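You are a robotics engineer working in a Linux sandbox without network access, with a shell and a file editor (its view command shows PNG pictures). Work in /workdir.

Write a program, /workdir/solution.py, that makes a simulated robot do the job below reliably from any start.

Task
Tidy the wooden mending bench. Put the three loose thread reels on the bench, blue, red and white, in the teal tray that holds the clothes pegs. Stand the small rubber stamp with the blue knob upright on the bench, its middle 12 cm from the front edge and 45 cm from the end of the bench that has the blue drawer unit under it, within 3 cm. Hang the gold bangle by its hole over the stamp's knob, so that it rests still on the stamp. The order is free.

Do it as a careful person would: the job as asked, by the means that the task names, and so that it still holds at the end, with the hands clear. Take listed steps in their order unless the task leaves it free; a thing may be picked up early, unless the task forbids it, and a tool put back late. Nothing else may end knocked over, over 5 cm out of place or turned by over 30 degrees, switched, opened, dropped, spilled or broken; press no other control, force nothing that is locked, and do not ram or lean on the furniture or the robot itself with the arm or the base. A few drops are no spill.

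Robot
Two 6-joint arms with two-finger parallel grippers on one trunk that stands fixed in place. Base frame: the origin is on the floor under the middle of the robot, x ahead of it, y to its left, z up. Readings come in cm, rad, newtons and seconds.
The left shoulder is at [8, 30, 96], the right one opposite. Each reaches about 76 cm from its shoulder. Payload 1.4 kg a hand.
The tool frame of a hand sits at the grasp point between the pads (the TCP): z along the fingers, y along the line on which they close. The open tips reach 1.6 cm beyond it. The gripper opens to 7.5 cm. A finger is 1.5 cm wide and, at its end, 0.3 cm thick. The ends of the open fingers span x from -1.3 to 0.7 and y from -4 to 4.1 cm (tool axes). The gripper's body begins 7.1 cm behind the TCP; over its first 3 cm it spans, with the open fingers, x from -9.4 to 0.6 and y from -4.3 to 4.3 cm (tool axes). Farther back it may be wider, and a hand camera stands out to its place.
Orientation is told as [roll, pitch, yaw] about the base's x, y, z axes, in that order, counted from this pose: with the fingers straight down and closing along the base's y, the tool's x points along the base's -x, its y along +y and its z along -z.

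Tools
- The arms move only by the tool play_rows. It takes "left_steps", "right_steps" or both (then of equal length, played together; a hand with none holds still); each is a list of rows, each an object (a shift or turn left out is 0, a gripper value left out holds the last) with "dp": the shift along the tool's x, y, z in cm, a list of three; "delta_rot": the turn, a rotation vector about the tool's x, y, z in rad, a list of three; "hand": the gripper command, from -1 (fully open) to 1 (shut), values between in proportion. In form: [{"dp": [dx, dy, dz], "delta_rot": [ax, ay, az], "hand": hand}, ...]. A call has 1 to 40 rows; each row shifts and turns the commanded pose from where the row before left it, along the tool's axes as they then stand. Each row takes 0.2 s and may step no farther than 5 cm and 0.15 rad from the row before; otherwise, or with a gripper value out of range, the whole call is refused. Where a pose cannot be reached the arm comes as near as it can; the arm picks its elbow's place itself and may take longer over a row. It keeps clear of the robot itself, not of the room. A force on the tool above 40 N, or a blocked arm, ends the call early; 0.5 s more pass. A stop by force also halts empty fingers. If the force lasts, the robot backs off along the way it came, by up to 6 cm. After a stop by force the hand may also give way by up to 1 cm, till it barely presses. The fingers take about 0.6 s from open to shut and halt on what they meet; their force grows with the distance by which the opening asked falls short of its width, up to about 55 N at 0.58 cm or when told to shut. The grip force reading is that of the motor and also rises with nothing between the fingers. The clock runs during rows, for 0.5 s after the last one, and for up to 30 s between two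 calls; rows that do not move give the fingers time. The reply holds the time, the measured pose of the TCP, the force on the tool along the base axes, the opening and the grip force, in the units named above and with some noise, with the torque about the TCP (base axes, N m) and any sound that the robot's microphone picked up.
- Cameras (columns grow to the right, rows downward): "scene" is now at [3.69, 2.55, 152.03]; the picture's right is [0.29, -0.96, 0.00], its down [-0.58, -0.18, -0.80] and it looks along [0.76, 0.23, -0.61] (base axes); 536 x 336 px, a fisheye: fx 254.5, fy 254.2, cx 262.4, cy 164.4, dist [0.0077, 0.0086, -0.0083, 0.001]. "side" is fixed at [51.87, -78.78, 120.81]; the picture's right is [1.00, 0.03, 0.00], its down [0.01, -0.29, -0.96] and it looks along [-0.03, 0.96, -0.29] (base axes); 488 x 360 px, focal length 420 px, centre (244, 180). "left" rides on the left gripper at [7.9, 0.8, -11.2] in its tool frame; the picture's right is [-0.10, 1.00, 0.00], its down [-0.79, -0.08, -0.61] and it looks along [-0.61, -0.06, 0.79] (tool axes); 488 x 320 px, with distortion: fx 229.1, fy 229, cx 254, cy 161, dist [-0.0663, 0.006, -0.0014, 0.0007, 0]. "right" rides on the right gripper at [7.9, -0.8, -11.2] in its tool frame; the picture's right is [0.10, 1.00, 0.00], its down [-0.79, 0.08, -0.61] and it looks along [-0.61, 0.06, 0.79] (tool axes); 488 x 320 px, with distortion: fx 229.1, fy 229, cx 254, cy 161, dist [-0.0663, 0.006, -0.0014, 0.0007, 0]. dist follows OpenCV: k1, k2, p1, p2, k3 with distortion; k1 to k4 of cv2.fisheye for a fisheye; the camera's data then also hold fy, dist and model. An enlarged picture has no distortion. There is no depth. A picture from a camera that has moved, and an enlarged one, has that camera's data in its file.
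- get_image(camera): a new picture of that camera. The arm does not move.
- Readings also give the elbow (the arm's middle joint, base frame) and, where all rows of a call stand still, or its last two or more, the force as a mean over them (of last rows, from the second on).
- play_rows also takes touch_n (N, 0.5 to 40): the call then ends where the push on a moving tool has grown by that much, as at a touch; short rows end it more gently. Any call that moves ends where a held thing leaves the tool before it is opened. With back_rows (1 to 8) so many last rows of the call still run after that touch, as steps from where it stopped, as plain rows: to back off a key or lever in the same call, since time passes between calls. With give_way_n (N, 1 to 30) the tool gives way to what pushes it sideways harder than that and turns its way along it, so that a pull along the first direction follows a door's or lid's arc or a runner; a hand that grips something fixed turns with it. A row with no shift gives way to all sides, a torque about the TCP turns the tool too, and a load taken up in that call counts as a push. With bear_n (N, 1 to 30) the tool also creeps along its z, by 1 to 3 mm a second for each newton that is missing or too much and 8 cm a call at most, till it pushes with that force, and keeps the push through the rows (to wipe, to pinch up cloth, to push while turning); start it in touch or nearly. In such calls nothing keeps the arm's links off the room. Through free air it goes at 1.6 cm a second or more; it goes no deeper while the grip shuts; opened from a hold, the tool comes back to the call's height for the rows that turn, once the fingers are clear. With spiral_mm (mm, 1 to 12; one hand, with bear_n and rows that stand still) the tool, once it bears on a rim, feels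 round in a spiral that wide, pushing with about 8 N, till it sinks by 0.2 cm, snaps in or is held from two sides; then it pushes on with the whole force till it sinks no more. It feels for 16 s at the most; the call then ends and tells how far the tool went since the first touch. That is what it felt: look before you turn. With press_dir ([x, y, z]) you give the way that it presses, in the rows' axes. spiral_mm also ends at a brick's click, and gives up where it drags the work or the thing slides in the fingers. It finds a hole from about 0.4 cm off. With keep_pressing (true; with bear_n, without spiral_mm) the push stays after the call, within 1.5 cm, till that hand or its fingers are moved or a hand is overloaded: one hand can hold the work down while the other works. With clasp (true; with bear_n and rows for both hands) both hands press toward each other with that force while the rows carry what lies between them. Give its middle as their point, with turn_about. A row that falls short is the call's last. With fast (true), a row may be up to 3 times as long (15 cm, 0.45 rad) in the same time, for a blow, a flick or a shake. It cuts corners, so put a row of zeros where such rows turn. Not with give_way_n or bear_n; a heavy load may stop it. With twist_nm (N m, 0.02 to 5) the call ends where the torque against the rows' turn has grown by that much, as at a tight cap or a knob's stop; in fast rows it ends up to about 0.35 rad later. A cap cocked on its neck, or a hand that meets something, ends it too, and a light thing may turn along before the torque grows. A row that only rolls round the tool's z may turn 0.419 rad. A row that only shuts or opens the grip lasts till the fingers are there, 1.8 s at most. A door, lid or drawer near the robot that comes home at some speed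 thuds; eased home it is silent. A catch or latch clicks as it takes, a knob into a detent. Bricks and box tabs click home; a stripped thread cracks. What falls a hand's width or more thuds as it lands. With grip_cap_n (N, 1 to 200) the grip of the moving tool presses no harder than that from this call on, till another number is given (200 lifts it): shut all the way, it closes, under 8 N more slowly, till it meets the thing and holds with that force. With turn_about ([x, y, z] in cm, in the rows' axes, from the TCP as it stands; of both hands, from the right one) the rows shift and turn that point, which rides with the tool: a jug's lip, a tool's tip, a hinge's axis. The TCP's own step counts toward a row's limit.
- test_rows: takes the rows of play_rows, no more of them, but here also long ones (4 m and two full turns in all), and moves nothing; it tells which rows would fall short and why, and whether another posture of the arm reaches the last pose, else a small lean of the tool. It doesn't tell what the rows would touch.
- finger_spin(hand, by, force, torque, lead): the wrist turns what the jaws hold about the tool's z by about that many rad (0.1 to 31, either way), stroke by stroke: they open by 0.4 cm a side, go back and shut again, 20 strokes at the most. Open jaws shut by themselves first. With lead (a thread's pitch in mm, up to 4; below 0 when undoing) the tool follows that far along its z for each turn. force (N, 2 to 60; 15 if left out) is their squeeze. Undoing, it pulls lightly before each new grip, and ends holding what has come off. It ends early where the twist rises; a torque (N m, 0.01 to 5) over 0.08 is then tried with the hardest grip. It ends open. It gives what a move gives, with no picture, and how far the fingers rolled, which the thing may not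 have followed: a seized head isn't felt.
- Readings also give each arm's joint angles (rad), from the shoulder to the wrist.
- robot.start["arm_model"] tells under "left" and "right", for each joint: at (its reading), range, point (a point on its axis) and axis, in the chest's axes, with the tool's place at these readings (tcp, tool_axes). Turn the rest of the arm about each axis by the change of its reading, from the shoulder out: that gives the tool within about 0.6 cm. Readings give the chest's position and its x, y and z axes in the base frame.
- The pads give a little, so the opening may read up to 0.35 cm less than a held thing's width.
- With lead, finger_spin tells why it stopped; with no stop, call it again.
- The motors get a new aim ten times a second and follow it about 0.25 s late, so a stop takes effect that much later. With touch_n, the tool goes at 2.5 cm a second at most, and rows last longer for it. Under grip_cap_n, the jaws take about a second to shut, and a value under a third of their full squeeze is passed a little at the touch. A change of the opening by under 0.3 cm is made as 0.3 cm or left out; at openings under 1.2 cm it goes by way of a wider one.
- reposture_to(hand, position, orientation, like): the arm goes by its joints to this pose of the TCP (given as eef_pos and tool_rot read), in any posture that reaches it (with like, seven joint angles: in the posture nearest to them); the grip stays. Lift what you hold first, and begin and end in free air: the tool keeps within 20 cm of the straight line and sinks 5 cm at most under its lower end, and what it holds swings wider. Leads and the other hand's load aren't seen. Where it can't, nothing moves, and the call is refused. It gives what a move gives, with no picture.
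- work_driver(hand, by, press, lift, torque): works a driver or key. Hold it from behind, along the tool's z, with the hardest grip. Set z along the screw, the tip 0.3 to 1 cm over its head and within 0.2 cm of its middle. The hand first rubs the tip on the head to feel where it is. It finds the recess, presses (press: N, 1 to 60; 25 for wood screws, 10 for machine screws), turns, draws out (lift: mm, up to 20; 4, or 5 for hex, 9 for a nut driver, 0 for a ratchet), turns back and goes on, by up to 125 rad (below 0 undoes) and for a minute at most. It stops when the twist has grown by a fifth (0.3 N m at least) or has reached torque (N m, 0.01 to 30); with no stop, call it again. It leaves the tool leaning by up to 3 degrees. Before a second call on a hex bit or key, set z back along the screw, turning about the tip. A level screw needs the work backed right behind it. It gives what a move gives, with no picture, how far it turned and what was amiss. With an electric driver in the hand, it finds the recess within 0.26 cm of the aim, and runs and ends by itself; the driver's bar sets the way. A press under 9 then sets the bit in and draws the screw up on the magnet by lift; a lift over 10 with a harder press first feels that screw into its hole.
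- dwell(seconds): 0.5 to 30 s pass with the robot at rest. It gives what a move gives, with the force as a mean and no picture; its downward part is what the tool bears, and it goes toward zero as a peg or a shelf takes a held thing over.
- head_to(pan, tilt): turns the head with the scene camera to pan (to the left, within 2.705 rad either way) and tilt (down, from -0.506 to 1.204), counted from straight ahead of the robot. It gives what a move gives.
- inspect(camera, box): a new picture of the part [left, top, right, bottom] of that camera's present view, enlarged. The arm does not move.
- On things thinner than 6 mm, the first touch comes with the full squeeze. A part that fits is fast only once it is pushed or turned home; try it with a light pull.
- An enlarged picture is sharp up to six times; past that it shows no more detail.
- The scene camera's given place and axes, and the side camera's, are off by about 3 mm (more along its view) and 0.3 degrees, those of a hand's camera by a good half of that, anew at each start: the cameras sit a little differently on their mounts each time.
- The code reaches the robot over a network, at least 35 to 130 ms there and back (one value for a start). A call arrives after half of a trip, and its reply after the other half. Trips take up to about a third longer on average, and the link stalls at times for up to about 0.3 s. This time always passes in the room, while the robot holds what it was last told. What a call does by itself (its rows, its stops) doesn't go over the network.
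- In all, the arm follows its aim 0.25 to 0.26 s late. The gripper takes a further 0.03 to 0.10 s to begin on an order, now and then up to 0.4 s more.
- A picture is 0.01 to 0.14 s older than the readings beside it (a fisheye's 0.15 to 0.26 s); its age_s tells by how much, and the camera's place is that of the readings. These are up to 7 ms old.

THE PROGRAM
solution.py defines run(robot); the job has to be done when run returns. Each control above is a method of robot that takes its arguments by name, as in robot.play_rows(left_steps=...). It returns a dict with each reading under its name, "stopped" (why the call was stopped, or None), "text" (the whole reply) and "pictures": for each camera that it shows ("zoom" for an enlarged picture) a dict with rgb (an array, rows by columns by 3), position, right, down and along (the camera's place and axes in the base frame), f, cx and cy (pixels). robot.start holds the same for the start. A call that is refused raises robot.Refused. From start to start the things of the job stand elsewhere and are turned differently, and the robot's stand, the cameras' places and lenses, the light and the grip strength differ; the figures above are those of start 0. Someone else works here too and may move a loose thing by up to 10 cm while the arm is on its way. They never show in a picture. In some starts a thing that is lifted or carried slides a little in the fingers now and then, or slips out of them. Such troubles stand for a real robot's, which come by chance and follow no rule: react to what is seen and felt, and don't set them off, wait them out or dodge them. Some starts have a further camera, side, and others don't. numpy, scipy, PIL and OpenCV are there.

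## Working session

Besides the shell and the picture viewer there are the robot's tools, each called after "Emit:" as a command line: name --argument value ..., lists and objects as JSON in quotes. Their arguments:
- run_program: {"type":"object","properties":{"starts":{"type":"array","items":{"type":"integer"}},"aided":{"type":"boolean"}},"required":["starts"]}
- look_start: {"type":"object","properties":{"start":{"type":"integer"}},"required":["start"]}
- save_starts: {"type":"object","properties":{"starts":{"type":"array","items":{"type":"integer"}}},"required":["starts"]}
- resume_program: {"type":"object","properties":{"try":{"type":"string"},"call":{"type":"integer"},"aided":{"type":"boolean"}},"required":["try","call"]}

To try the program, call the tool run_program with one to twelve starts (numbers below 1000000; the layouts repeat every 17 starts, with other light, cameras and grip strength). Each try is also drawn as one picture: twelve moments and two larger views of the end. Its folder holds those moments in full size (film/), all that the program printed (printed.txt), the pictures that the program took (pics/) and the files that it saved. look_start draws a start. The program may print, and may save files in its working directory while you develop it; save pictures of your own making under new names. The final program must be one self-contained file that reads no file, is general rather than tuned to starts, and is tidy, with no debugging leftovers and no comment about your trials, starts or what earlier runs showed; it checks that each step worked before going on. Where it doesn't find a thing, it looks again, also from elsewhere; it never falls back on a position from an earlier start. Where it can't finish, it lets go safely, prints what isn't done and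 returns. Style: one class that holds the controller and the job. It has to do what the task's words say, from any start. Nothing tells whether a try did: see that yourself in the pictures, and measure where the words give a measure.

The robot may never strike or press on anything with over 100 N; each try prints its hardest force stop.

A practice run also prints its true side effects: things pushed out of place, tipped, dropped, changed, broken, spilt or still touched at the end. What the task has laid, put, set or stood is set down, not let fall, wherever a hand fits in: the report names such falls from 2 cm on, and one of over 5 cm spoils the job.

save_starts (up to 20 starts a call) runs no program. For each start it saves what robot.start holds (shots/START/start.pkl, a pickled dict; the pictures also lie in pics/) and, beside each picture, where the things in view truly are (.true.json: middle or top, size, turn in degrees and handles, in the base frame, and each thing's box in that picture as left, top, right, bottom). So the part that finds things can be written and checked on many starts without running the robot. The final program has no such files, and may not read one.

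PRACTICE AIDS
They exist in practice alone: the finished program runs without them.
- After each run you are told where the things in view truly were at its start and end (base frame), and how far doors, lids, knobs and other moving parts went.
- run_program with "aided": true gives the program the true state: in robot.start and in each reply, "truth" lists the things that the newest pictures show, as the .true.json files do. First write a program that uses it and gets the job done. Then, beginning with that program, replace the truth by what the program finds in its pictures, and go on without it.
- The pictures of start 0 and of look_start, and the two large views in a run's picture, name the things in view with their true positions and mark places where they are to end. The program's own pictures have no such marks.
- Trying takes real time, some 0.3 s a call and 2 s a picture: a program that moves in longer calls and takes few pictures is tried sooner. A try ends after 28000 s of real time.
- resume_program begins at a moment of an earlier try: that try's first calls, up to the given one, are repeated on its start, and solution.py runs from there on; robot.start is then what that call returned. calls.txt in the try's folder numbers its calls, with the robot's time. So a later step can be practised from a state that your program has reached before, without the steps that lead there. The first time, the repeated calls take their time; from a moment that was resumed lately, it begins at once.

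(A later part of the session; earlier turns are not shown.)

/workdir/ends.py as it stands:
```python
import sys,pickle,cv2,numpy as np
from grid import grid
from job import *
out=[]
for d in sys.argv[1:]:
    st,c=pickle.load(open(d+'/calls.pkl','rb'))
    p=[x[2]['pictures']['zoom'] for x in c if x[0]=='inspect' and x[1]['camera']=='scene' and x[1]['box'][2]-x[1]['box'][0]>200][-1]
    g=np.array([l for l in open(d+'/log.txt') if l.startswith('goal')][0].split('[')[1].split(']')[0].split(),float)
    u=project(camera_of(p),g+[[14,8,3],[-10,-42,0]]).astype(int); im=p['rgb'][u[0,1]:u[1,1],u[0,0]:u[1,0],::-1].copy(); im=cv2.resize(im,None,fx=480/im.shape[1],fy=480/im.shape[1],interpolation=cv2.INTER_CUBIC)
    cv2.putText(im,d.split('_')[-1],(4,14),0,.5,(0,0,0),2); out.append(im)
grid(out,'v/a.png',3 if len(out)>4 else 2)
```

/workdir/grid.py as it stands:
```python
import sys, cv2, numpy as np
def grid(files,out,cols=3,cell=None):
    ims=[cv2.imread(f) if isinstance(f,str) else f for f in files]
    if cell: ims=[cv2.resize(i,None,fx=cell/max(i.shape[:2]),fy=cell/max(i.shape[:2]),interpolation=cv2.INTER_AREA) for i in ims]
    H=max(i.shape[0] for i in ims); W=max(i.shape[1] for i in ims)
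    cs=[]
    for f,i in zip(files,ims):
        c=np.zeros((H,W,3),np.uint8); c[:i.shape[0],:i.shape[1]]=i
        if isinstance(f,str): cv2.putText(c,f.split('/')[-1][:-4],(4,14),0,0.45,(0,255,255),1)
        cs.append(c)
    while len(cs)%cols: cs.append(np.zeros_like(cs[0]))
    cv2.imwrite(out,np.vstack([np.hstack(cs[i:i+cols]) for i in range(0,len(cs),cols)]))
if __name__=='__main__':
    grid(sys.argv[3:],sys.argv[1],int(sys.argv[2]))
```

Emit:
run_program --starts '[12,13,14,15,18,19,20,21]'

```text
start 12: the program ran to its end; ended at 277 s after 211 calls; force stops 0; side effects: none; picture: runs/011_start12/film.png
truly, at the start (base frame, cm): thread reel middle [46.1, 0.0, 88.0], turned 160.0 degrees; teal peg tray top [50.0, -27.0, 86.4], turned -90.0 degrees; thread reel middle [45.9, 9.0, 88.0], turned -93.0 degrees; thread reel middle [47.6, -7.7, 88.0], turned -122.0 degrees; self-inking stamp middle [58.8, -0.8, 89.8], turned 175.0 degrees; mending bench top [58.0, -33.0, 86.0], turned -180.0 degrees; bangle middle [60.6, 11.4, 86.5], turned -14.0 degrees; denim pocket middle [51.7, 26.7, 86.1], its own corners [[59.1, 34.0, 86.1], [45.4, 34.4, 86.1], [44.6, 19.7, 86.1], [58.4, 19.3, 86.1]], 100% lying open; peg jaw middle [46.1, -31.8, 86.9], turned to -0.0 degrees (shut 0.0, open 20.0); clothes peg middle [47.1, -31.5, 86.9], turned -90.0 degrees; clothes peg middle [47.1, -22.5, 86.9], turned -90.0 degrees; peg jaw middle [49.6, -31.8, 86.9], turned to -0.0 degrees (shut 0.0, open 20.0); peg tray middle [50.0, -27.0, 88.0], turned -90.0 degrees; clothes peg middle [50.6, -31.5, 86.9], turned -90.0 degrees; peg jaw middle [49.6, -22.8, 86.9], turned to -0.0 degrees (shut 0.0, open 20.0); clothes peg middle [50.6, -22.5, 86.9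], turned -90.0 degrees
truly, at the end (base frame, cm): thread reel middle [53.4, -21.0, 89.4], turned 133.0 degrees; teal peg tray top [50.0, -27.0, 86.4], turned -90.0 degrees; thread reel middle [53.1, -29.0, 89.4], turned -149.0 degrees; thread reel middle [49.9, -31.6, 89.4], turned -141.0 degrees; self-inking stamp middle [50.1, -0.4, 89.8], turned 137.0 degrees; mending bench top [58.0, -33.0, 86.0], turned -180.0 degrees; bangle middle [50.2, -0.8, 88.9], turned 16.0 degrees; peg jaw middle [46.1, -31.8, 86.9], turned to -0.0 degrees (shut 0.0, open 20.0); soap end middle [49.0, -43.0, 86.5], turned -150.0 degrees; soap end middle [49.0, -49.0, 86.5], turned -90.0 degrees; clothes peg middle [47.1, -31.5, 86.9], turned -90.0 degrees; peg jaw middle [49.6, -31.8, 86.9], turned to -0.0 degrees (shut 0.0, open 20.0); clothes peg middle [50.6, -31.5, 86.9], turned -90.0 degrees; peg tray middle [50.0, -27.0, 88.0], turned -90.0 degrees; soap end middle [55.0, -43.0, 86.5], turned -180.0 degrees; clothes peg middle [47.1, -22.5, 86.9], turned -90.0 degrees
truly, parts that move: peg jaw turns from 0 (shut) to 20 (open) degrees: -0 at the start, -0 to -0 on the way, -0 at the end; peg jaw turns from 0 (shut) to 20 (open) degrees: -0 at the start, -0 to -0 on the way, -0 at the end; peg jaw turns from 0 (shut) to 20 (open) degrees: -0 at the start, -0 to -0 on the way, -0 at the end; peg jaw turns from 0 (shut) to 20 (open) degrees: -0 at the start, -0 to -0 on the way, -0 at the end; peg jaw turns from 0 (shut) to 20 (open) degrees: -0 at the start, -0 to -0 on the way, -0 at the end; peg jaw turns from 0 (shut) to 20 (open) degrees: -0 at the start, -0 to -0 on the way, -0 at the end; sewing machine crank turns from 0 (shut) to 360 (open) degrees: -0 at the start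, -0 to -0 on the way, -0 at the end; presser foot slides from 0 (shut) to 27 (open) mm: 0 at the start, 0 to 0 on the way, 0 at the end
setback: the bangle is not where it was
setback: the bangle is not where it was
setback: the bangle is not where it was
setback: the bangle is not where it was
setback: the bangle is not where it was
left: ['bangle']

start 13: the program ran to its end; ended at 234 s after 182 calls; force stops 0; side effects: none; picture: runs/011_start13/film.png
truly, at the start (base frame, cm): thread reel middle [43.8, -9.4, 88.0], turned -12.0 degrees; teal peg tray top [50.0, -27.0, 86.4], turned -90.0 degrees; thread reel middle [40.2, 8.5, 88.0], turned -101.0 degrees; thread reel middle [53.3, -7.3, 88.0], turned 49.0 degrees; self-inking stamp middle [59.1, 2.6, 89.8], turned -173.0 degrees; mending bench top [58.0, -33.0, 86.0], turned -180.0 degrees; bangle middle [62.2, 12.5, 86.5], turned -29.0 degrees; denim pocket middle [51.7, 26.7, 86.1], its own corners [[59.1, 34.0, 86.1], [45.4, 34.4, 86.1], [44.6, 19.7, 86.1], [58.4, 19.3, 86.1]], 100% lying open; peg jaw middle [46.1, -31.8, 86.9], turned to -0.0 degrees (shut 0.0, open 20.0); clothes peg middle [47.1, -31.5, 86.9], turned -90.0 degrees; peg jaw middle [46.1, -22.8, 86.9], turned to -0.0 degrees (shut 0.0, open 20.0); clothes peg middle [47.1, -22.5, 86.9], turned -90.0 degrees; peg jaw middle [49.6, -31.8, 86.9], turned to -0.0 degrees (shut 0.0, open 20.0); peg tray middle [50.0, -27.0, 88.0], turned -90.0 degrees; clothes peg middle [50.6, -31.5, 86.9], turned -90.0 degrees; peg jaw middle [49.6, -22.8, 86.9], turned to -0.0 degrees (shut 0.0, open 20.0)
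truly, at the end (base frame, cm): thread reel middle [53.2, -20.8, 89.4], turned -18.0 degrees; teal peg tray top [50.0, -27.0, 86.4], turned -90.0 degrees; thread reel middle [53.1, -29.3, 89.4], turned -150.0 degrees; thread reel middle [50.2, -31.6, 89.4], turned 32.0 degrees; self-inking stamp middle [50.7, -0.7, 89.8], turned 146.0 degrees; mending bench top [58.0, -33.0, 86.0], turned -180.0 degrees; bangle middle [50.5, -0.8, 88.9], turned -10.0 degrees; soap end middle [49.0, -43.0, 86.5], turned -150.0 degrees; peg jaw middle [46.1, -31.8, 86.9], turned to -0.0 degrees (shut 0.0, open 20.0); soap end middle [49.0, -49.0, 86.5], turned -90.0 degrees; clothes peg middle [47.1, -31.5, 86.9], turned -90.0 degrees; peg jaw middle [49.6, -31.8, 86.9], turned to -0.0 degrees (shut 0.0, open 20.0); clothes peg middle [50.6, -31.5, 86.9], turned -90.0 degrees; peg jaw middle [46.1, -22.8, 86.9], turned to -0.0 degrees (shut 0.0, open 20.0); peg tray middle [50.0, -27.0, 88.0], turned -90.0 degrees; soap end middle [55.0, -43.0, 86.5], turned -180.0 degrees
truly, parts that move: peg jaw turns from 0 (shut) to 20 (open) degrees: -0 at the start, -0 to -0 on the way, -0 at the end; peg jaw turns from 0 (shut) to 20 (open) degrees: -0 at the start, -0 to -0 on the way, -0 at the end; peg jaw turns from 0 (shut) to 20 (open) degrees: -0 at the start, -0 to -0 on the way, -0 at the end; peg jaw turns from 0 (shut) to 20 (open) degrees: -0 at the start, -0 to -0 on the way, -0 at the end; peg jaw turns from 0 (shut) to 20 (open) degrees: -0 at the start, -0 to -0 on the way, -0 at the end; peg jaw turns from 0 (shut) to 20 (open) degrees: -0 at the start, -0 to -0 on the way, -0 at the end; sewing machine crank turns from 0 (shut) to 360 (open) degrees: -0 at the start, -0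 to -0 on the way, -0 at the end; presser foot slides from 0 (shut) to 27 (open) mm: 0 at the start, 0 to 0 on the way, 0 at the end
setback: no way to take the bangle
setback: no way to take the bangle
setback: no way to take the bangle
setback: no way to take the bangle
setback: no way to take the bangle
left: ['bangle']

start 14: the program ran to its end; ended at 210 s after 153 calls; force stops 0; side effects: none; picture: runs/011_start14/film.png
truly, at the start (base frame, cm): thread reel middle [52.1, -2.2, 88.0], turned 152.0 degrees; teal peg tray top [50.0, -22.0, 86.4], turned -90.0 degrees; thread reel middle [44.3, 3.2, 88.0], turned -112.0 degrees; thread reel middle [60.8, -4.6, 88.0], turned 15.0 degrees; self-inking stamp middle [58.6, 6.4, 89.8], turned 76.0 degrees; mending bench top [58.0, -28.0, 86.0], turned -180.0 degrees; bangle middle [63.2, 17.7, 86.5], turned 30.0 degrees; denim pocket middle [51.7, 31.7, 86.1], its own corners [[59.1, 39.0, 86.1], [45.4, 39.4, 86.1], [44.6, 24.7, 86.1], [58.4, 24.3, 86.1]], 100% lying open; peg jaw middle [46.1, -26.8, 86.9], turned to -0.0 degrees (shut 0.0, open 20.0); clothes peg middle [47.1, -26.5, 86.9], turned -90.0 degrees; peg jaw middle [49.6, -26.8, 86.9], turned to -0.0 degrees (shut 0.0, open 20.0); peg jaw middle [46.1, -17.8, 86.9], turned to -0.0 degrees (shut 0.0, open 20.0); clothes peg middle [50.6, -26.5, 86.9], turned -90.0 degrees; clothes peg middle [47.1, -17.5, 86.9], turned -90.0 degrees; peg tray middle [50.0, -22.0, 88.0], turned -90.0 degrees; peg jaw middle [49.6, -17.8, 86.9], turned to -0.0 degrees (shut 0.0, open 20.0)
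truly, at the end (base frame, cm): thread reel middle [53.2, -15.9, 89.4], turned 138.0 degrees; teal peg tray top [50.0, -22.0, 86.4], turned -90.0 degrees; thread reel middle [53.3, -24.4, 89.4], turned -149.0 degrees; thread reel middle [48.1, -26.8, 88.4], turned 44.0 degrees; self-inking stamp middle [49.9, 5.2, 89.8], turned 71.0 degrees; mending bench top [58.0, -28.0, 86.0], turned -180.0 degrees; bangle middle [49.8, 5.2, 88.9], turned -2.0 degrees; soap end middle [49.0, -44.0, 86.5], turned -90.0 degrees; soap end middle [49.0, -38.0, 86.5], turned -150.0 degrees; peg jaw middle [46.0, -26.8, 86.9], turned to -0.0 degrees (shut 0.0, open 20.0); clothes peg middle [47.0, -26.5, 86.9], turned -90.0 degrees; denim pocket middle [51.7, 31.7, 86.1], its own corners [[59.1, 39.0, 86.1], [45.4, 39.4, 86.1], [44.6, 24.7, 86.1], [58.4, 24.3, 86.1]], 100% lying open; soap end middle [55.0, -44.0, 86.5], turned -120.0 degrees; peg jaw middle [50.1, -26.8, 86.9], turned to -0.0 degrees (shut 0.0, open 20.0); soap end middle [55.0, -38.0, 86.5], turned -180.0 degrees; clothes peg middle [51.1, -26.5, 86.9], turned -90.0 degrees
truly, parts that move: peg jaw turns from 0 (shut) to 20 (open) degrees: -0 at the start, -0 to -0 on the way, -0 at the end; peg jaw turns from 0 (shut) to 20 (open) degrees: -0 at the start, -0 to -0 on the way, -0 at the end; peg jaw turns from 0 (shut) to 20 (open) degrees: -0 at the start, -0 to -0 on the way, -0 at the end; peg jaw turns from 0 (shut) to 20 (open) degrees: -0 at the start, -0 to -0 on the way, -0 at the end; peg jaw turns from 0 (shut) to 20 (open) degrees: -0 at the start, -0 to -0 on the way, -0 at the end; peg jaw turns from 0 (shut) to 20 (open) degrees: -0 at the start, -0 to -0 on the way, -0 at the end; peg jaw turns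 from 0 (shut) to 20 (open) degrees: -0 at the start, -0 to -0 on the way, -0 at the end; peg jaw turns from 0 (shut) to 20 (open) degrees: -0 at the start, -0 to -0 on the way, -0 at the end
left: []

start 15: the program ran to its end; ended at 209 s after 152 calls; force stops 0; side effects: none; picture: runs/011_start15/film.png
truly, at the start (base frame, cm): thread reel middle [40.3, -0.4, 88.0], turned 170.0 degrees; teal peg tray top [50.0, -22.0, 86.4], turned -90.0 degrees; thread reel middle [42.5, 7.1, 88.0], turned -16.0 degrees; thread reel middle [50.2, -5.5, 88.0], turned -156.0 degrees; self-inking stamp middle [61.9, -6.7, 89.8], turned 77.0 degrees; mending bench top [58.0, -28.0, 86.0], turned -180.0 degrees; bangle middle [60.7, 14.5, 86.5], turned 28.0 degrees; denim pocket middle [51.7, 31.7, 86.1], its own corners [[59.1, 39.0, 86.1], [45.4, 39.4, 86.1], [44.6, 24.7, 86.1], [58.4, 24.3, 86.1]], 100% lying open; peg jaw middle [46.1, -26.8, 86.9], turned to -0.0 degrees (shut 0.0, open 20.0); clothes peg middle [47.1, -26.5, 86.9], turned -90.0 degrees; peg jaw middle [49.6, -26.8, 86.9], turned to -0.0 degrees (shut 0.0, open 20.0); peg jaw middle [46.1, -17.8, 86.9], turned to -0.0 degrees (shut 0.0, open 20.0); soap end middle [49.0, -38.0, 86.5], turned -150.0 degrees; clothes peg middle [50.6, -26.5, 86.9], turned -90.0 degrees; clothes peg middle [47.1, -17.5, 86.9], turned -90.0 degrees; peg tray middle [50.0, -22.0, 88.0], turned -90.0 degrees
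truly, at the end (base frame, cm): thread reel middle [53.4, -24.1, 89.4], turned 134.0 degrees; teal peg tray top [50.0, -22.0, 86.4], turned -90.0 degrees; thread reel middle [53.4, -16.0, 89.4], turned -34.0 degrees; thread reel middle [49.5, -26.3, 89.4], turned -180.0 degrees; self-inking stamp middle [49.6, 4.1, 89.8], turned 81.0 degrees; mending bench top [58.0, -28.0, 86.0], turned -180.0 degrees; bangle middle [49.1, 4.4, 88.9], turned 13.0 degrees; soap end middle [49.0, -44.0, 86.5], turned -90.0 degrees; soap end middle [49.0, -38.0, 86.5], turned -150.0 degrees; peg jaw middle [46.1, -26.8, 86.9], turned to -0.0 degrees (shut 0.0, open 20.0); clothes peg middle [47.1, -26.5, 86.9], turned -90.0 degrees; denim pocket middle [51.7, 31.7, 86.1], its own corners [[59.1, 39.0, 86.1], [45.4, 39.4, 86.1], [44.6, 24.7, 86.1], [58.4, 24.3, 86.1]], 100% lying open; soap end middle [55.0, -44.0, 86.5], turned -120.0 degrees; peg jaw middle [49.6, -26.8, 86.9], turned to -0.0 degrees (shut 0.0, open 20.0); soap end middle [55.0, -38.0, 86.5], turned -180.0 degrees; clothes peg middle [50.6, -26.5, 86.9], turned -90.0 degrees
truly, parts that move: peg jaw turns from 0 (shut) to 20 (open) degrees: -0 at the start, -0 to -0 on the way, -0 at the end; peg jaw turns from 0 (shut) to 20 (open) degrees: -0 at the start, -0 to -0 on the way, -0 at the end; peg jaw turns from 0 (shut) to 20 (open) degrees: -0 at the start, -0 to -0 on the way, -0 at the end; peg jaw turns from 0 (shut) to 20 (open) degrees: -0 at the start, -0 to -0 on the way, -0 at the end; peg jaw turns from 0 (shut) to 20 (open) degrees: -0 at the start, -0 to -0 on the way, -0 at the end; peg jaw turns from 0 (shut) to 20 (open) degrees: -0 at the start, -0 to -0 on the way, -0 at the end; peg jaw turns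 from 0 (shut) to 20 (open) degrees: -0 at the start, -0 to -0 on the way, -0 at the end; presser foot slides from 0 (shut) to 27 (open) mm: 0 at the start, 0 to 0 on the way, 0 at the end
left: []

start 18: the program ran to its end; ended at 203 s after 148 calls; force stops 0; side effects: none; picture: runs/011_start18/film.png
truly, at the start (base frame, cm): thread reel middle [39.6, -1.0, 88.0], turned -172.0 degrees; teal peg tray top [45.0, -27.0, 86.4], turned -90.0 degrees; thread reel middle [37.5, -13.4, 88.0], turned 126.0 degrees; thread reel middle [54.9, -15.6, 88.0], turned -178.0 degrees; self-inking stamp middle [56.4, 5.9, 89.8], turned -167.0 degrees; mending bench top [53.0, -33.0, 86.0], turned -180.0 degrees; bangle middle [46.7, 13.4, 86.5], turned 113.0 degrees; denim pocket middle [46.7, 26.7, 86.1], its own corners [[54.1, 34.0, 86.1], [40.4, 34.4, 86.1], [39.6, 19.7, 86.1], [53.4, 19.3, 86.1]], 100% lying open; peg jaw middle [41.1, -31.8, 86.9], turned to -0.0 degrees (shut 0.0, open 20.0); clothes peg middle [42.1, -31.5, 86.9], turned -90.0 degrees; peg jaw middle [41.1, -22.8, 86.9], turned to -0.0 degrees (shut 0.0, open 20.0); clothes peg middle [42.1, -22.5, 86.9], turned -90.0 degrees; peg jaw middle [44.6, -31.8, 86.9], turned to -0.0 degrees (shut 0.0, open 20.0); peg tray middle [45.0, -27.0, 88.0], turned -90.0 degrees; clothes peg middle [45.6, -31.5, 86.9], turned -90.0 degrees; peg jaw middle [44.6, -22.8, 86.9], turned to -0.0 degrees (shut 0.0, open 20.0)
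truly, at the end (base frame, cm): thread reel middle [42.4, -25.1, 87.6], turned 12.0 degrees; teal peg tray top [45.0, -27.0, 86.4], turned -90.0 degrees; thread reel middle [48.5, -29.6, 89.4], turned 162.0 degrees; thread reel middle [42.3, -19.7, 88.2], turned -128.0 degrees; self-inking stamp middle [45.1, -0.6, 89.8], turned 147.0 degrees; mending bench top [53.0, -33.0, 86.0], turned -180.0 degrees; bangle middle [45.1, -0.6, 88.9], turned 137.0 degrees; soap end middle [44.0, -43.0, 86.5], turned -150.0 degrees; soap end middle [44.0, -49.0, 86.5], turned -90.0 degrees; peg jaw middle [41.1, -31.8, 86.9], turned to -0.0 degrees (shut 0.0, open 20.0); clothes peg middle [42.1, -31.5, 86.9], turned -90.0 degrees; peg jaw middle [44.6, -31.8, 86.9], turned to -0.0 degrees (shut 0.0, open 20.0); clothes peg middle [45.6, -31.5, 86.9], turned -90.0 degrees; soap end middle [50.0, -43.0, 86.5], turned -180.0 degrees; soap end middle [50.0, -49.0, 86.5], turned -120.0 degrees; peg jaw middle [39.4, -22.5, 86.9], turned to -0.0 degrees (shut 0.0, open 20.0)
truly, parts that move: peg jaw turns from 0 (shut) to 20 (open) degrees: -0 at the start, -0 to -0 on the way, -0 at the end; peg jaw turns from 0 (shut) to 20 (open) degrees: -0 at the start, -0 to -0 on the way, -0 at the end; peg jaw turns from 0 (shut) to 20 (open) degrees: -0 at the start, -0 to -0 on the way, -0 at the end; peg jaw turns from 0 (shut) to 20 (open) degrees: -0 at the start, -0 to -0 on the way, -0 at the end; peg jaw turns from 0 (shut) to 20 (open) degrees: -0 at the start, -0 to -0 on the way, -0 at the end; peg jaw turns from 0 (shut) to 20 (open) degrees: -0 at the start, -0 to -0 on the way, -0 at the end; peg jaw turns from 0 (shut) to 20 (open) degrees: -0 at the start, -0 to -0 on the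 way, -0 at the end; peg jaw turns from 0 (shut) to 20 (open) degrees: -0 at the start, -0 to -0 on the way, -0 at the end
left: []

start 19: the program ran to its end; ended at 213 s after 153 calls; force stops 0; side effects: none; picture: runs/011_start19/film.png
truly, at the start (base frame, cm): thread reel middle [40.9, -13.4, 88.0], turned 114.0 degrees; teal peg tray top [45.0, -27.0, 86.4], turned -90.0 degrees; thread reel middle [40.0, -0.2, 88.0], turned 150.0 degrees; thread reel middle [58.3, -11.4, 88.0], turned 59.0 degrees; self-inking stamp middle [54.7, -2.0, 89.8], turned -57.0 degrees; mending bench top [53.0, -33.0, 86.0], turned -180.0 degrees; bangle middle [54.6, 9.9, 86.5], turned 95.0 degrees; denim pocket middle [46.7, 26.7, 86.1], its own corners [[54.1, 34.0, 86.1], [40.4, 34.4, 86.1], [39.6, 19.7, 86.1], [53.4, 19.3, 86.1]], 100% lying open; peg jaw middle [41.1, -31.8, 86.9], turned to -0.0 degrees (shut 0.0, open 20.0); clothes peg middle [42.1, -31.5, 86.9], turned -90.0 degrees; peg jaw middle [41.1, -22.8, 86.9], turned to -0.0 degrees (shut 0.0, open 20.0); clothes peg middle [42.1, -22.5, 86.9], turned -90.0 degrees; peg jaw middle [44.6, -31.8, 86.9], turned to -0.0 degrees (shut 0.0, open 20.0); peg tray middle [45.0, -27.0, 88.0], turned -90.0 degrees; clothes peg middle [45.6, -31.5, 86.9], turned -90.0 degrees; peg jaw middle [44.6, -22.8, 86.9], turned to -0.0 degrees (shut 0.0, open 20.0)
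truly, at the end (base frame, cm): thread reel middle [48.8, -20.7, 89.4], turned 54.0 degrees; teal peg tray top [45.0, -27.0, 86.4], turned -90.0 degrees; thread reel middle [48.6, -29.2, 89.4], turned 111.0 degrees; thread reel middle [44.7, -31.3, 89.4], turned 37.0 degrees; self-inking stamp middle [45.5, -0.5, 89.8], turned -50.0 degrees; mending bench top [53.0, -33.0, 86.0], turned -180.0 degrees; bangle middle [45.8, -0.7, 88.9], turned 120.0 degrees; soap end middle [44.0, -43.0, 86.5], turned -150.0 degrees; peg jaw middle [41.1, -31.8, 86.9], turned to -0.0 degrees (shut 0.0, open 20.0); soap end middle [44.0, -49.0, 86.5], turned -90.0 degrees; clothes peg middle [42.1, -31.5, 86.9], turned -90.0 degrees; peg jaw middle [44.6, -31.8, 86.9], turned to -0.0 degrees (shut 0.0, open 20.0); clothes peg middle [45.6, -31.5, 86.9], turned -90.0 degrees; soap end middle [50.0, -43.0, 86.5], turned -180.0 degrees; peg tray middle [45.0, -27.0, 88.0], turned -90.0 degrees; peg jaw middle [48.1, -31.8, 86.9], turned to -0.0 degrees (shut 0.0, open 20.0)
truly, parts that move: peg jaw turns from 0 (shut) to 20 (open) degrees: -0 at the start, -0 to -0 on the way, -0 at the end; peg jaw turns from 0 (shut) to 20 (open) degrees: -0 at the start, -0 to -0 on the way, -0 at the end; peg jaw turns from 0 (shut) to 20 (open) degrees: -0 at the start, -0 to -0 on the way, -0 at the end; peg jaw turns from 0 (shut) to 20 (open) degrees: -0 at the start, -0 to -0 on the way, -0 at the end; peg jaw turns from 0 (shut) to 20 (open) degrees: -0 at the start, -0 to -0 on the way, -0 at the end; peg jaw turns from 0 (shut) to 20 (open) degrees: -0 at the start, -0 to -0 on the way, -0 at the end; peg jaw turns from 0 (shut) to 20 (open) degrees: -0 at the start, -0 to -0 on the way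, -0 at the end; sewing machine crank turns from 0 (shut) to 360 (open) degrees: -0 at the start, -0 to -0 on the way, -0 at the end
left: []

start 20: the program ran to its end; ended at 198 s after 145 calls; force stops 0; side effects: none; picture: runs/011_start20/film.png
truly, at the start (base frame, cm): thread reel middle [40.8, -15.0, 88.0], turned -91.0 degrees; teal peg tray top [50.0, -22.0, 86.4], turned -90.0 degrees; thread reel middle [49.3, 1.0, 88.0], turned -61.0 degrees; thread reel middle [47.9, -4.6, 88.0], turned 177.0 degrees; self-inking stamp middle [59.6, 2.5, 89.8], turned 142.0 degrees; mending bench top [58.0, -28.0, 86.0], turned -180.0 degrees; bangle middle [53.3, 16.7, 86.5], turned -122.0 degrees; denim pocket middle [51.7, 31.7, 86.1], its own corners [[59.1, 39.0, 86.1], [45.4, 39.4, 86.1], [44.6, 24.7, 86.1], [58.4, 24.3, 86.1]], 100% lying open; peg jaw middle [46.1, -26.8, 86.9], turned to -0.0 degrees (shut 0.0, open 20.0); clothes peg middle [47.1, -26.5, 86.9], turned -90.0 degrees; peg jaw middle [49.6, -26.8, 86.9], turned to -0.0 degrees (shut 0.0, open 20.0); peg jaw middle [46.1, -17.8, 86.9], turned to -0.0 degrees (shut 0.0, open 20.0); clothes peg middle [50.6, -26.5, 86.9], turned -90.0 degrees; clothes peg middle [47.1, -17.5, 86.9], turned -90.0 degrees; peg tray middle [50.0, -22.0, 88.0], turned -90.0 degrees; peg jaw middle [49.6, -17.8, 86.9], turned to -0.0 degrees (shut 0.0, open 20.0)
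truly, at the end (base frame, cm): thread reel middle [53.5, -24.4, 89.4], turned -84.0 degrees; teal peg tray top [50.0, -22.0, 86.4], turned -90.0 degrees; thread reel middle [50.3, -26.4, 89.4], turned -98.0 degrees; thread reel middle [53.6, -15.9, 89.4], turned 174.0 degrees; self-inking stamp middle [49.3, 4.8, 89.8], turned 81.0 degrees; mending bench top [58.0, -28.0, 86.0], turned -180.0 degrees; bangle middle [49.1, 4.8, 88.9], turned -134.0 degrees; soap end middle [49.0, -44.0, 86.5], turned -90.0 degrees; soap end middle [49.0, -38.0, 86.5], turned -150.0 degrees; peg jaw middle [46.1, -26.8, 86.9], turned to -0.0 degrees (shut 0.0, open 20.0); clothes peg middle [47.1, -26.5, 86.9], turned -90.0 degrees; denim pocket middle [51.7, 31.7, 86.1], its own corners [[59.1, 39.0, 86.1], [45.4, 39.4, 86.1], [44.6, 24.7, 86.1], [58.4, 24.3, 86.1]], 100% lying open; peg jaw middle [49.6, -26.8, 86.9], turned to -0.0 degrees (shut 0.0, open 20.0); soap end middle [55.0, -44.0, 86.5], turned -120.0 degrees; clothes peg middle [50.6, -26.5, 86.9], turned -90.0 degrees; soap end middle [55.0, -38.0, 86.5], turned -180.0 degrees
truly, parts that move: peg jaw turns from 0 (shut) to 20 (open) degrees: -0 at the start, -0 to -0 on the way, -0 at the end; peg jaw turns from 0 (shut) to 20 (open) degrees: -0 at the start, -0 to -0 on the way, -0 at the end; peg jaw turns from 0 (shut) to 20 (open) degrees: -0 at the start, -0 to -0 on the way, -0 at the end; peg jaw turns from 0 (shut) to 20 (open) degrees: -0 at the start, -0 to -0 on the way, -0 at the end; peg jaw turns from 0 (shut) to 20 (open) degrees: -0 at the start, -0 to -0 on the way, -0 at the end; peg jaw turns from 0 (shut) to 20 (open) degrees: -0 at the start, -0 to -0 on the way, -0 at the end; sewing machine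 crank turns from 0 (shut) to 360 (open) degrees: -0 at the start, -0 to -0 on the way, -0 at the end; presser foot slides from 0 (shut) to 27 (open) mm: 0 at the start, 0 to 0 on the way, 0 at the end
left: []

start 21: the program ran to its end; ended at 197 s after 146 calls; force stops 0; side effects: none; picture: runs/011_start21/film.png
truly, at the start (base frame, cm): thread reel middle [37.8, -3.7, 88.0], turned -78.0 degrees; teal peg tray top [45.0, -22.0, 86.4], turned -90.0 degrees; thread reel middle [37.2, 14.4, 88.0], turned 70.0 degrees; thread reel middle [46.3, -7.4, 88.0], turned -125.0 degrees; self-inking stamp middle [54.2, 4.0, 89.8], turned -127.0 degrees; mending bench top [53.0, -28.0, 86.0], turned -180.0 degrees; bangle middle [53.5, 17.9, 86.5], turned -55.0 degrees; denim pocket middle [46.7, 31.7, 86.1], its own corners [[54.1, 39.0, 86.1], [40.4, 39.4, 86.1], [39.6, 24.7, 86.1], [53.4, 24.3, 86.1]], 100% lying open; peg jaw middle [41.1, -26.8, 86.9], turned to -0.0 degrees (shut 0.0, open 20.0); clothes peg middle [42.1, -26.5, 86.9], turned -90.0 degrees; peg jaw middle [44.6, -26.8, 86.9], turned to -0.0 degrees (shut 0.0, open 20.0); clothes peg middle [45.6, -26.5, 86.9], turned -90.0 degrees; soap end middle [44.0, -38.0, 86.5], turned -150.0 degrees; peg jaw middle [41.1, -17.8, 86.9], turned to -0.0 degrees (shut 0.0, open 20.0); peg tray middle [45.0, -22.0, 88.0], turned -90.0 degrees; clothes peg middle [42.1, -17.5, 86.9], turned -90.0 degrees
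truly, at the end (base frame, cm): thread reel middle [48.4, -15.8, 89.4], turned -87.0 degrees; teal peg tray top [45.0, -22.0, 86.4], turned -90.0 degrees; thread reel middle [48.3, -24.5, 89.4], turned 22.0 degrees; thread reel middle [44.8, -27.3, 89.4], turned -106.0 degrees; self-inking stamp middle [45.4, 4.5, 89.8], turned -132.0 degrees; mending bench top [53.0, -28.0, 86.0], turned -180.0 degrees; bangle middle [45.3, 4.4, 88.9], turned -74.0 degrees; soap end middle [44.0, -44.0, 86.5], turned -90.0 degrees; soap end middle [44.0, -38.0, 86.5], turned -150.0 degrees; peg jaw middle [41.1, -26.8, 86.9], turned to -0.0 degrees (shut 0.0, open 20.0); clothes peg middle [42.1, -26.5, 86.9], turned -90.0 degrees; denim pocket middle [46.7, 31.7, 86.1], its own corners [[54.1, 39.0, 86.1], [40.4, 39.4, 86.1], [39.6, 24.7, 86.1], [53.4, 24.3, 86.1]], 100% lying open; soap end middle [50.0, -44.0, 86.5], turned -120.0 degrees; peg jaw middle [44.6, -26.8, 86.9], turned to -0.0 degrees (shut 0.0, open 20.0); soap end middle [50.0, -38.0, 86.5], turned -180.0 degrees; clothes peg middle [45.6, -26.5, 86.9], turned -90.0 degrees
truly, parts that move: peg jaw turns from 0 (shut) to 20 (open) degrees: -0 at the start, -0 to -0 on the way, -0 at the end; peg jaw turns from 0 (shut) to 20 (open) degrees: -0 at the start, -0 to -0 on the way, -0 at the end; peg jaw turns from 0 (shut) to 20 (open) degrees: -0 at the start, -0 to -0 on the way, -0 at the end; peg jaw turns from 0 (shut) to 20 (open) degrees: -0 at the start, -0 to -0 on the way, -0 at the end; peg jaw turns from 0 (shut) to 20 (open) degrees: -0 at the start, -0 to -0 on the way, -0 at the end; peg jaw turns from 0 (shut) to 20 (open) degrees: -0 at the start, -0 to -0 on the way, -0 at the end; sewing machine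 crank turns from 0 (shut) to 360 (open) degrees: -0 at the start, -0 to -0 on the way, -0 at the end; presser foot slides from 0 (shut) to 27 (open) mm: 0 at the start, 0 to 0 on the way, 0 at the end
left: []
```

```bash
cd /workdir && for k in 12 13; do echo == $k; tac runs/011_start$k/log.txt | grep -E "PLAN|!!|hung|see#|survey" | head -9 | tac | cut -c1-190; done; echo == 18; grep -E "PLAN|!!|pegs|drop|load|open" runs/011_start18/log.txt | cut -c1-150 | sed -n 15,46p; python ends.py runs/011_start{12,13,14,15,18,19}; cp v/a.png v/b.png; python - <<'E'
import pickle
from grid import grid
o=[]
for d,k in(('12',6),('13',2)):
    o+=[im for n,im in pickle.load(open(f'/workdir/runs/011_start{d}/fits.pkl','rb'))][-k:]
grid(o,'/workdir/v/a.png',8,190)
E
```

```text
== 12
PLAN#195 bangle [51.34 -0.87 87.85] ('left', 20.6, 'z', array([ 0.29, -0.44, -0.85]), array([51.79,  2.81, 88.87]))
   hung#199 0.34 0.44 [51.36 -0.88 87.85] [ 0.43 -0.    0.9 ]
  survey#199 tray[ 50.13 -27.36  88.  ]0.63 stam[49.59 -0.52 89.88]0.60 bang[51.36 -0.88 87.85]0.44 blue[ 49.96 -31.75  89.21]0.67 red [ 53.11 -29.17  89.24]0.71 whit[ 53.37 -21.12  89.17]0.
   see#200 bangle 0.29 FAILED off [ 0.47 -4.72 -2.43] error l [ 0.43  0.28 -0.  ] [-2.13 -0.41  2.45]
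  !!#200 pick the bangle is not where it was
   hung#206 0.35 0.44 [51.35 -0.87 87.85] [ 0.43 -0.    0.9 ]
  survey#206 tray[ 50.16 -27.35  88.  ]0.63 stam[49.61 -0.51 89.88]0.61 bang[51.35 -0.87 87.85]0.44 blue[ 49.96 -31.76  89.21]0.68 red [ 53.11 -29.16  89.24]0.71 whit[ 53.37 -21.12  89.17]0.
   hung#211 0.35 0.43 [51.31 -0.88 87.85] [ 0.43 -0.    0.9 ]
  survey#211 tray[ 50.13 -27.36  88.  ]0.63 stam[49.58 -0.53 89.88]0.61 bang[51.31 -0.88 87.85]0.43 blue[ 49.97 -31.75  89.21]0.67 red [ 53.11 -29.15  89.24]0.71 whit[ 53.37 -21.13  89.17]0.
== 13
PLAN#167 bangle [50.67 -1.17 88.36] None
   hung#172 0.31 0.42 [50.68 -1.17 88.36] [-0.5  -0.29  0.81]
  survey#172 tray[ 50.29 -27.69  88.  ]0.61 stam[50.41 -1.04 89.9 ]0.61 bang[50.68 -1.17 88.36]0.42 blue[ 50.21 -31.97  89.44]0.68 red [ 53.33 -29.86  89.18]0.65 whit[ 53.34 -21.29  89.21]0.
PLAN#172 bangle [50.68 -1.17 88.36] None
PLAN#172 bangle [50.68 -1.17 88.36] None
   hung#177 0.31 0.42 [50.68 -1.17 88.36] [-0.5  -0.29  0.81]
  survey#177 tray[ 50.29 -27.69  88.  ]0.61 stam[50.4  -1.07 89.9 ]0.60 bang[50.68 -1.17 88.36]0.42 blue[ 50.21 -31.97  89.44]0.67 red [ 53.33 -29.87  89.18]0.65 whit[ 53.34 -21.29  89.21]0.
   hung#182 0.31 0.42 [50.68 -1.17 88.36] [-0.5  -0.29  0.81]
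  survey#182 tray[ 50.29 -27.69  88.  ]0.61 stam[50.4  -1.07 89.9 ]0.61 bang[50.68 -1.17 88.36]0.42 blue[ 50.21 -31.97  89.44]0.67 red [ 53.33 -29.87  89.18]0.65 whit[ 53.34 -21.29  89.21]0.
== 18
   drop [ 48.37 -29.95  87.4 ] [ 47.99 -30.03  89.92] [ 0.51 -0.   -0.86] 1.9
   open#32 r 4.15 -> 4.2 0.2 [ 48.03 -30.03  89.94] 
PLAN#34 white reel [39.36 -1.22 88.  ] ('right', 3.4, 'z', array([ 0.4 ,  0.34, -0.85]), array([39.2 , -1.36, 88.87]))
   open#36 r 4.75 -> 4.79 0.1 [31.01 -8.51 97.52] 
   open#44 r 0 -> 2.56 16.6 [39.33 -1.32 88.62] 
   load#45 0.48 [0.1  0.12 0.66] up [-0.  0.  1.]
   drop [ 48.21 -23.96  87.4 ] [ 47.97 -24.12  90.02] [ 0.52  0.08 -0.85] 1.9
   drop [ 48.36 -23.89  87.4 ] [ 48.12 -24.05  90.02] [ 0.51  0.08 -0.85] 1.9
   load#49 0.56 0.55 [0.1  0.12 0.66] up [-0.01  0.    1.  ]
   pegs#50 0.76 [-0.1  0.8 -0.2]
   drop [ 48.36 -23.89  87.4 ] [ 48.12 -24.05  90.01] [ 0.52  0.08 -0.85] 1.9
   load#52 0.62 0.62 [0.11 0.12 0.68] up [0.01 0.   1.  ]
   pegs#53 0.79 [-0.3  0.4  0.3]
   drop [ 48.36 -23.89  87.4 ] [ 48.12 -24.05  90.03] [ 0.52  0.08 -0.85] 1.8
   load#55 0.61 0.61 [0.11 0.11 0.68] up [0. 0. 1.]
   pegs#56 0.79 [-0.1 -0.1  0. ]
   drop [ 48.36 -23.89  87.4 ] [ 48.12 -24.04  90.04] [ 0.52  0.08 -0.85] 1.8
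   open#59 r 4.15 -> 4.18 0.0 [ 48.05 -24.09  89.83] 
PLAN#61 blue reel [ 54.39 -15.73  88.  ] ('right', 5.2, 'z', array([ 0.43,  0.04, -0.9 ]), array([ 54.16, -15.75,  88.89]))
   open#63 r 4.75 -> 4.77 0.1 [ 43.12 -16.75  96.97] 
   open#71 r 0 -> 2.6 15.9 [ 54.26 -15.85  88.54] 
   load#72 0.67 [0.07 0.07 0.56] up [0. 0. 1.]
   drop [ 44.63 -21.37  87.4 ] [ 44.46 -21.44  89.94] [ 0.43  0.01 -0.9 ] 2.9
   drop [ 44.7  -21.36  87.4 ] [ 44.53 -21.43  89.94] [ 0.43  0.01 -0.9 ] 2.9
   load#76 0.76 0.71 [0.07 0.07 0.55] up [0.01 0.01 1.  ]
   pegs#77 0.72 [-1.1  0.4  0.3]
   drop [ 44.7  -21.36  87.4 ] [ 44.53 -21.43  89.92] [ 0.43  0.01 -0.9 ] 2.9
   load#79 0.78 0.80 [0.07 0.07 0.55] up [0.01 0.   1.  ]
   pegs#80 0.72 [-0.5  0.4  0.5]
   drop [ 44.7  -21.36  87.4 ] [ 44.53 -21.43  89.93] [ 0.43  0.01 -0.9 ] 2.9
   load#82 0.79 0.81 [0.07 0.07 0.55] up [0.01 0.   1.  ]
   pegs#83 0.69 [ 0.  -0.1 -0.1]
```

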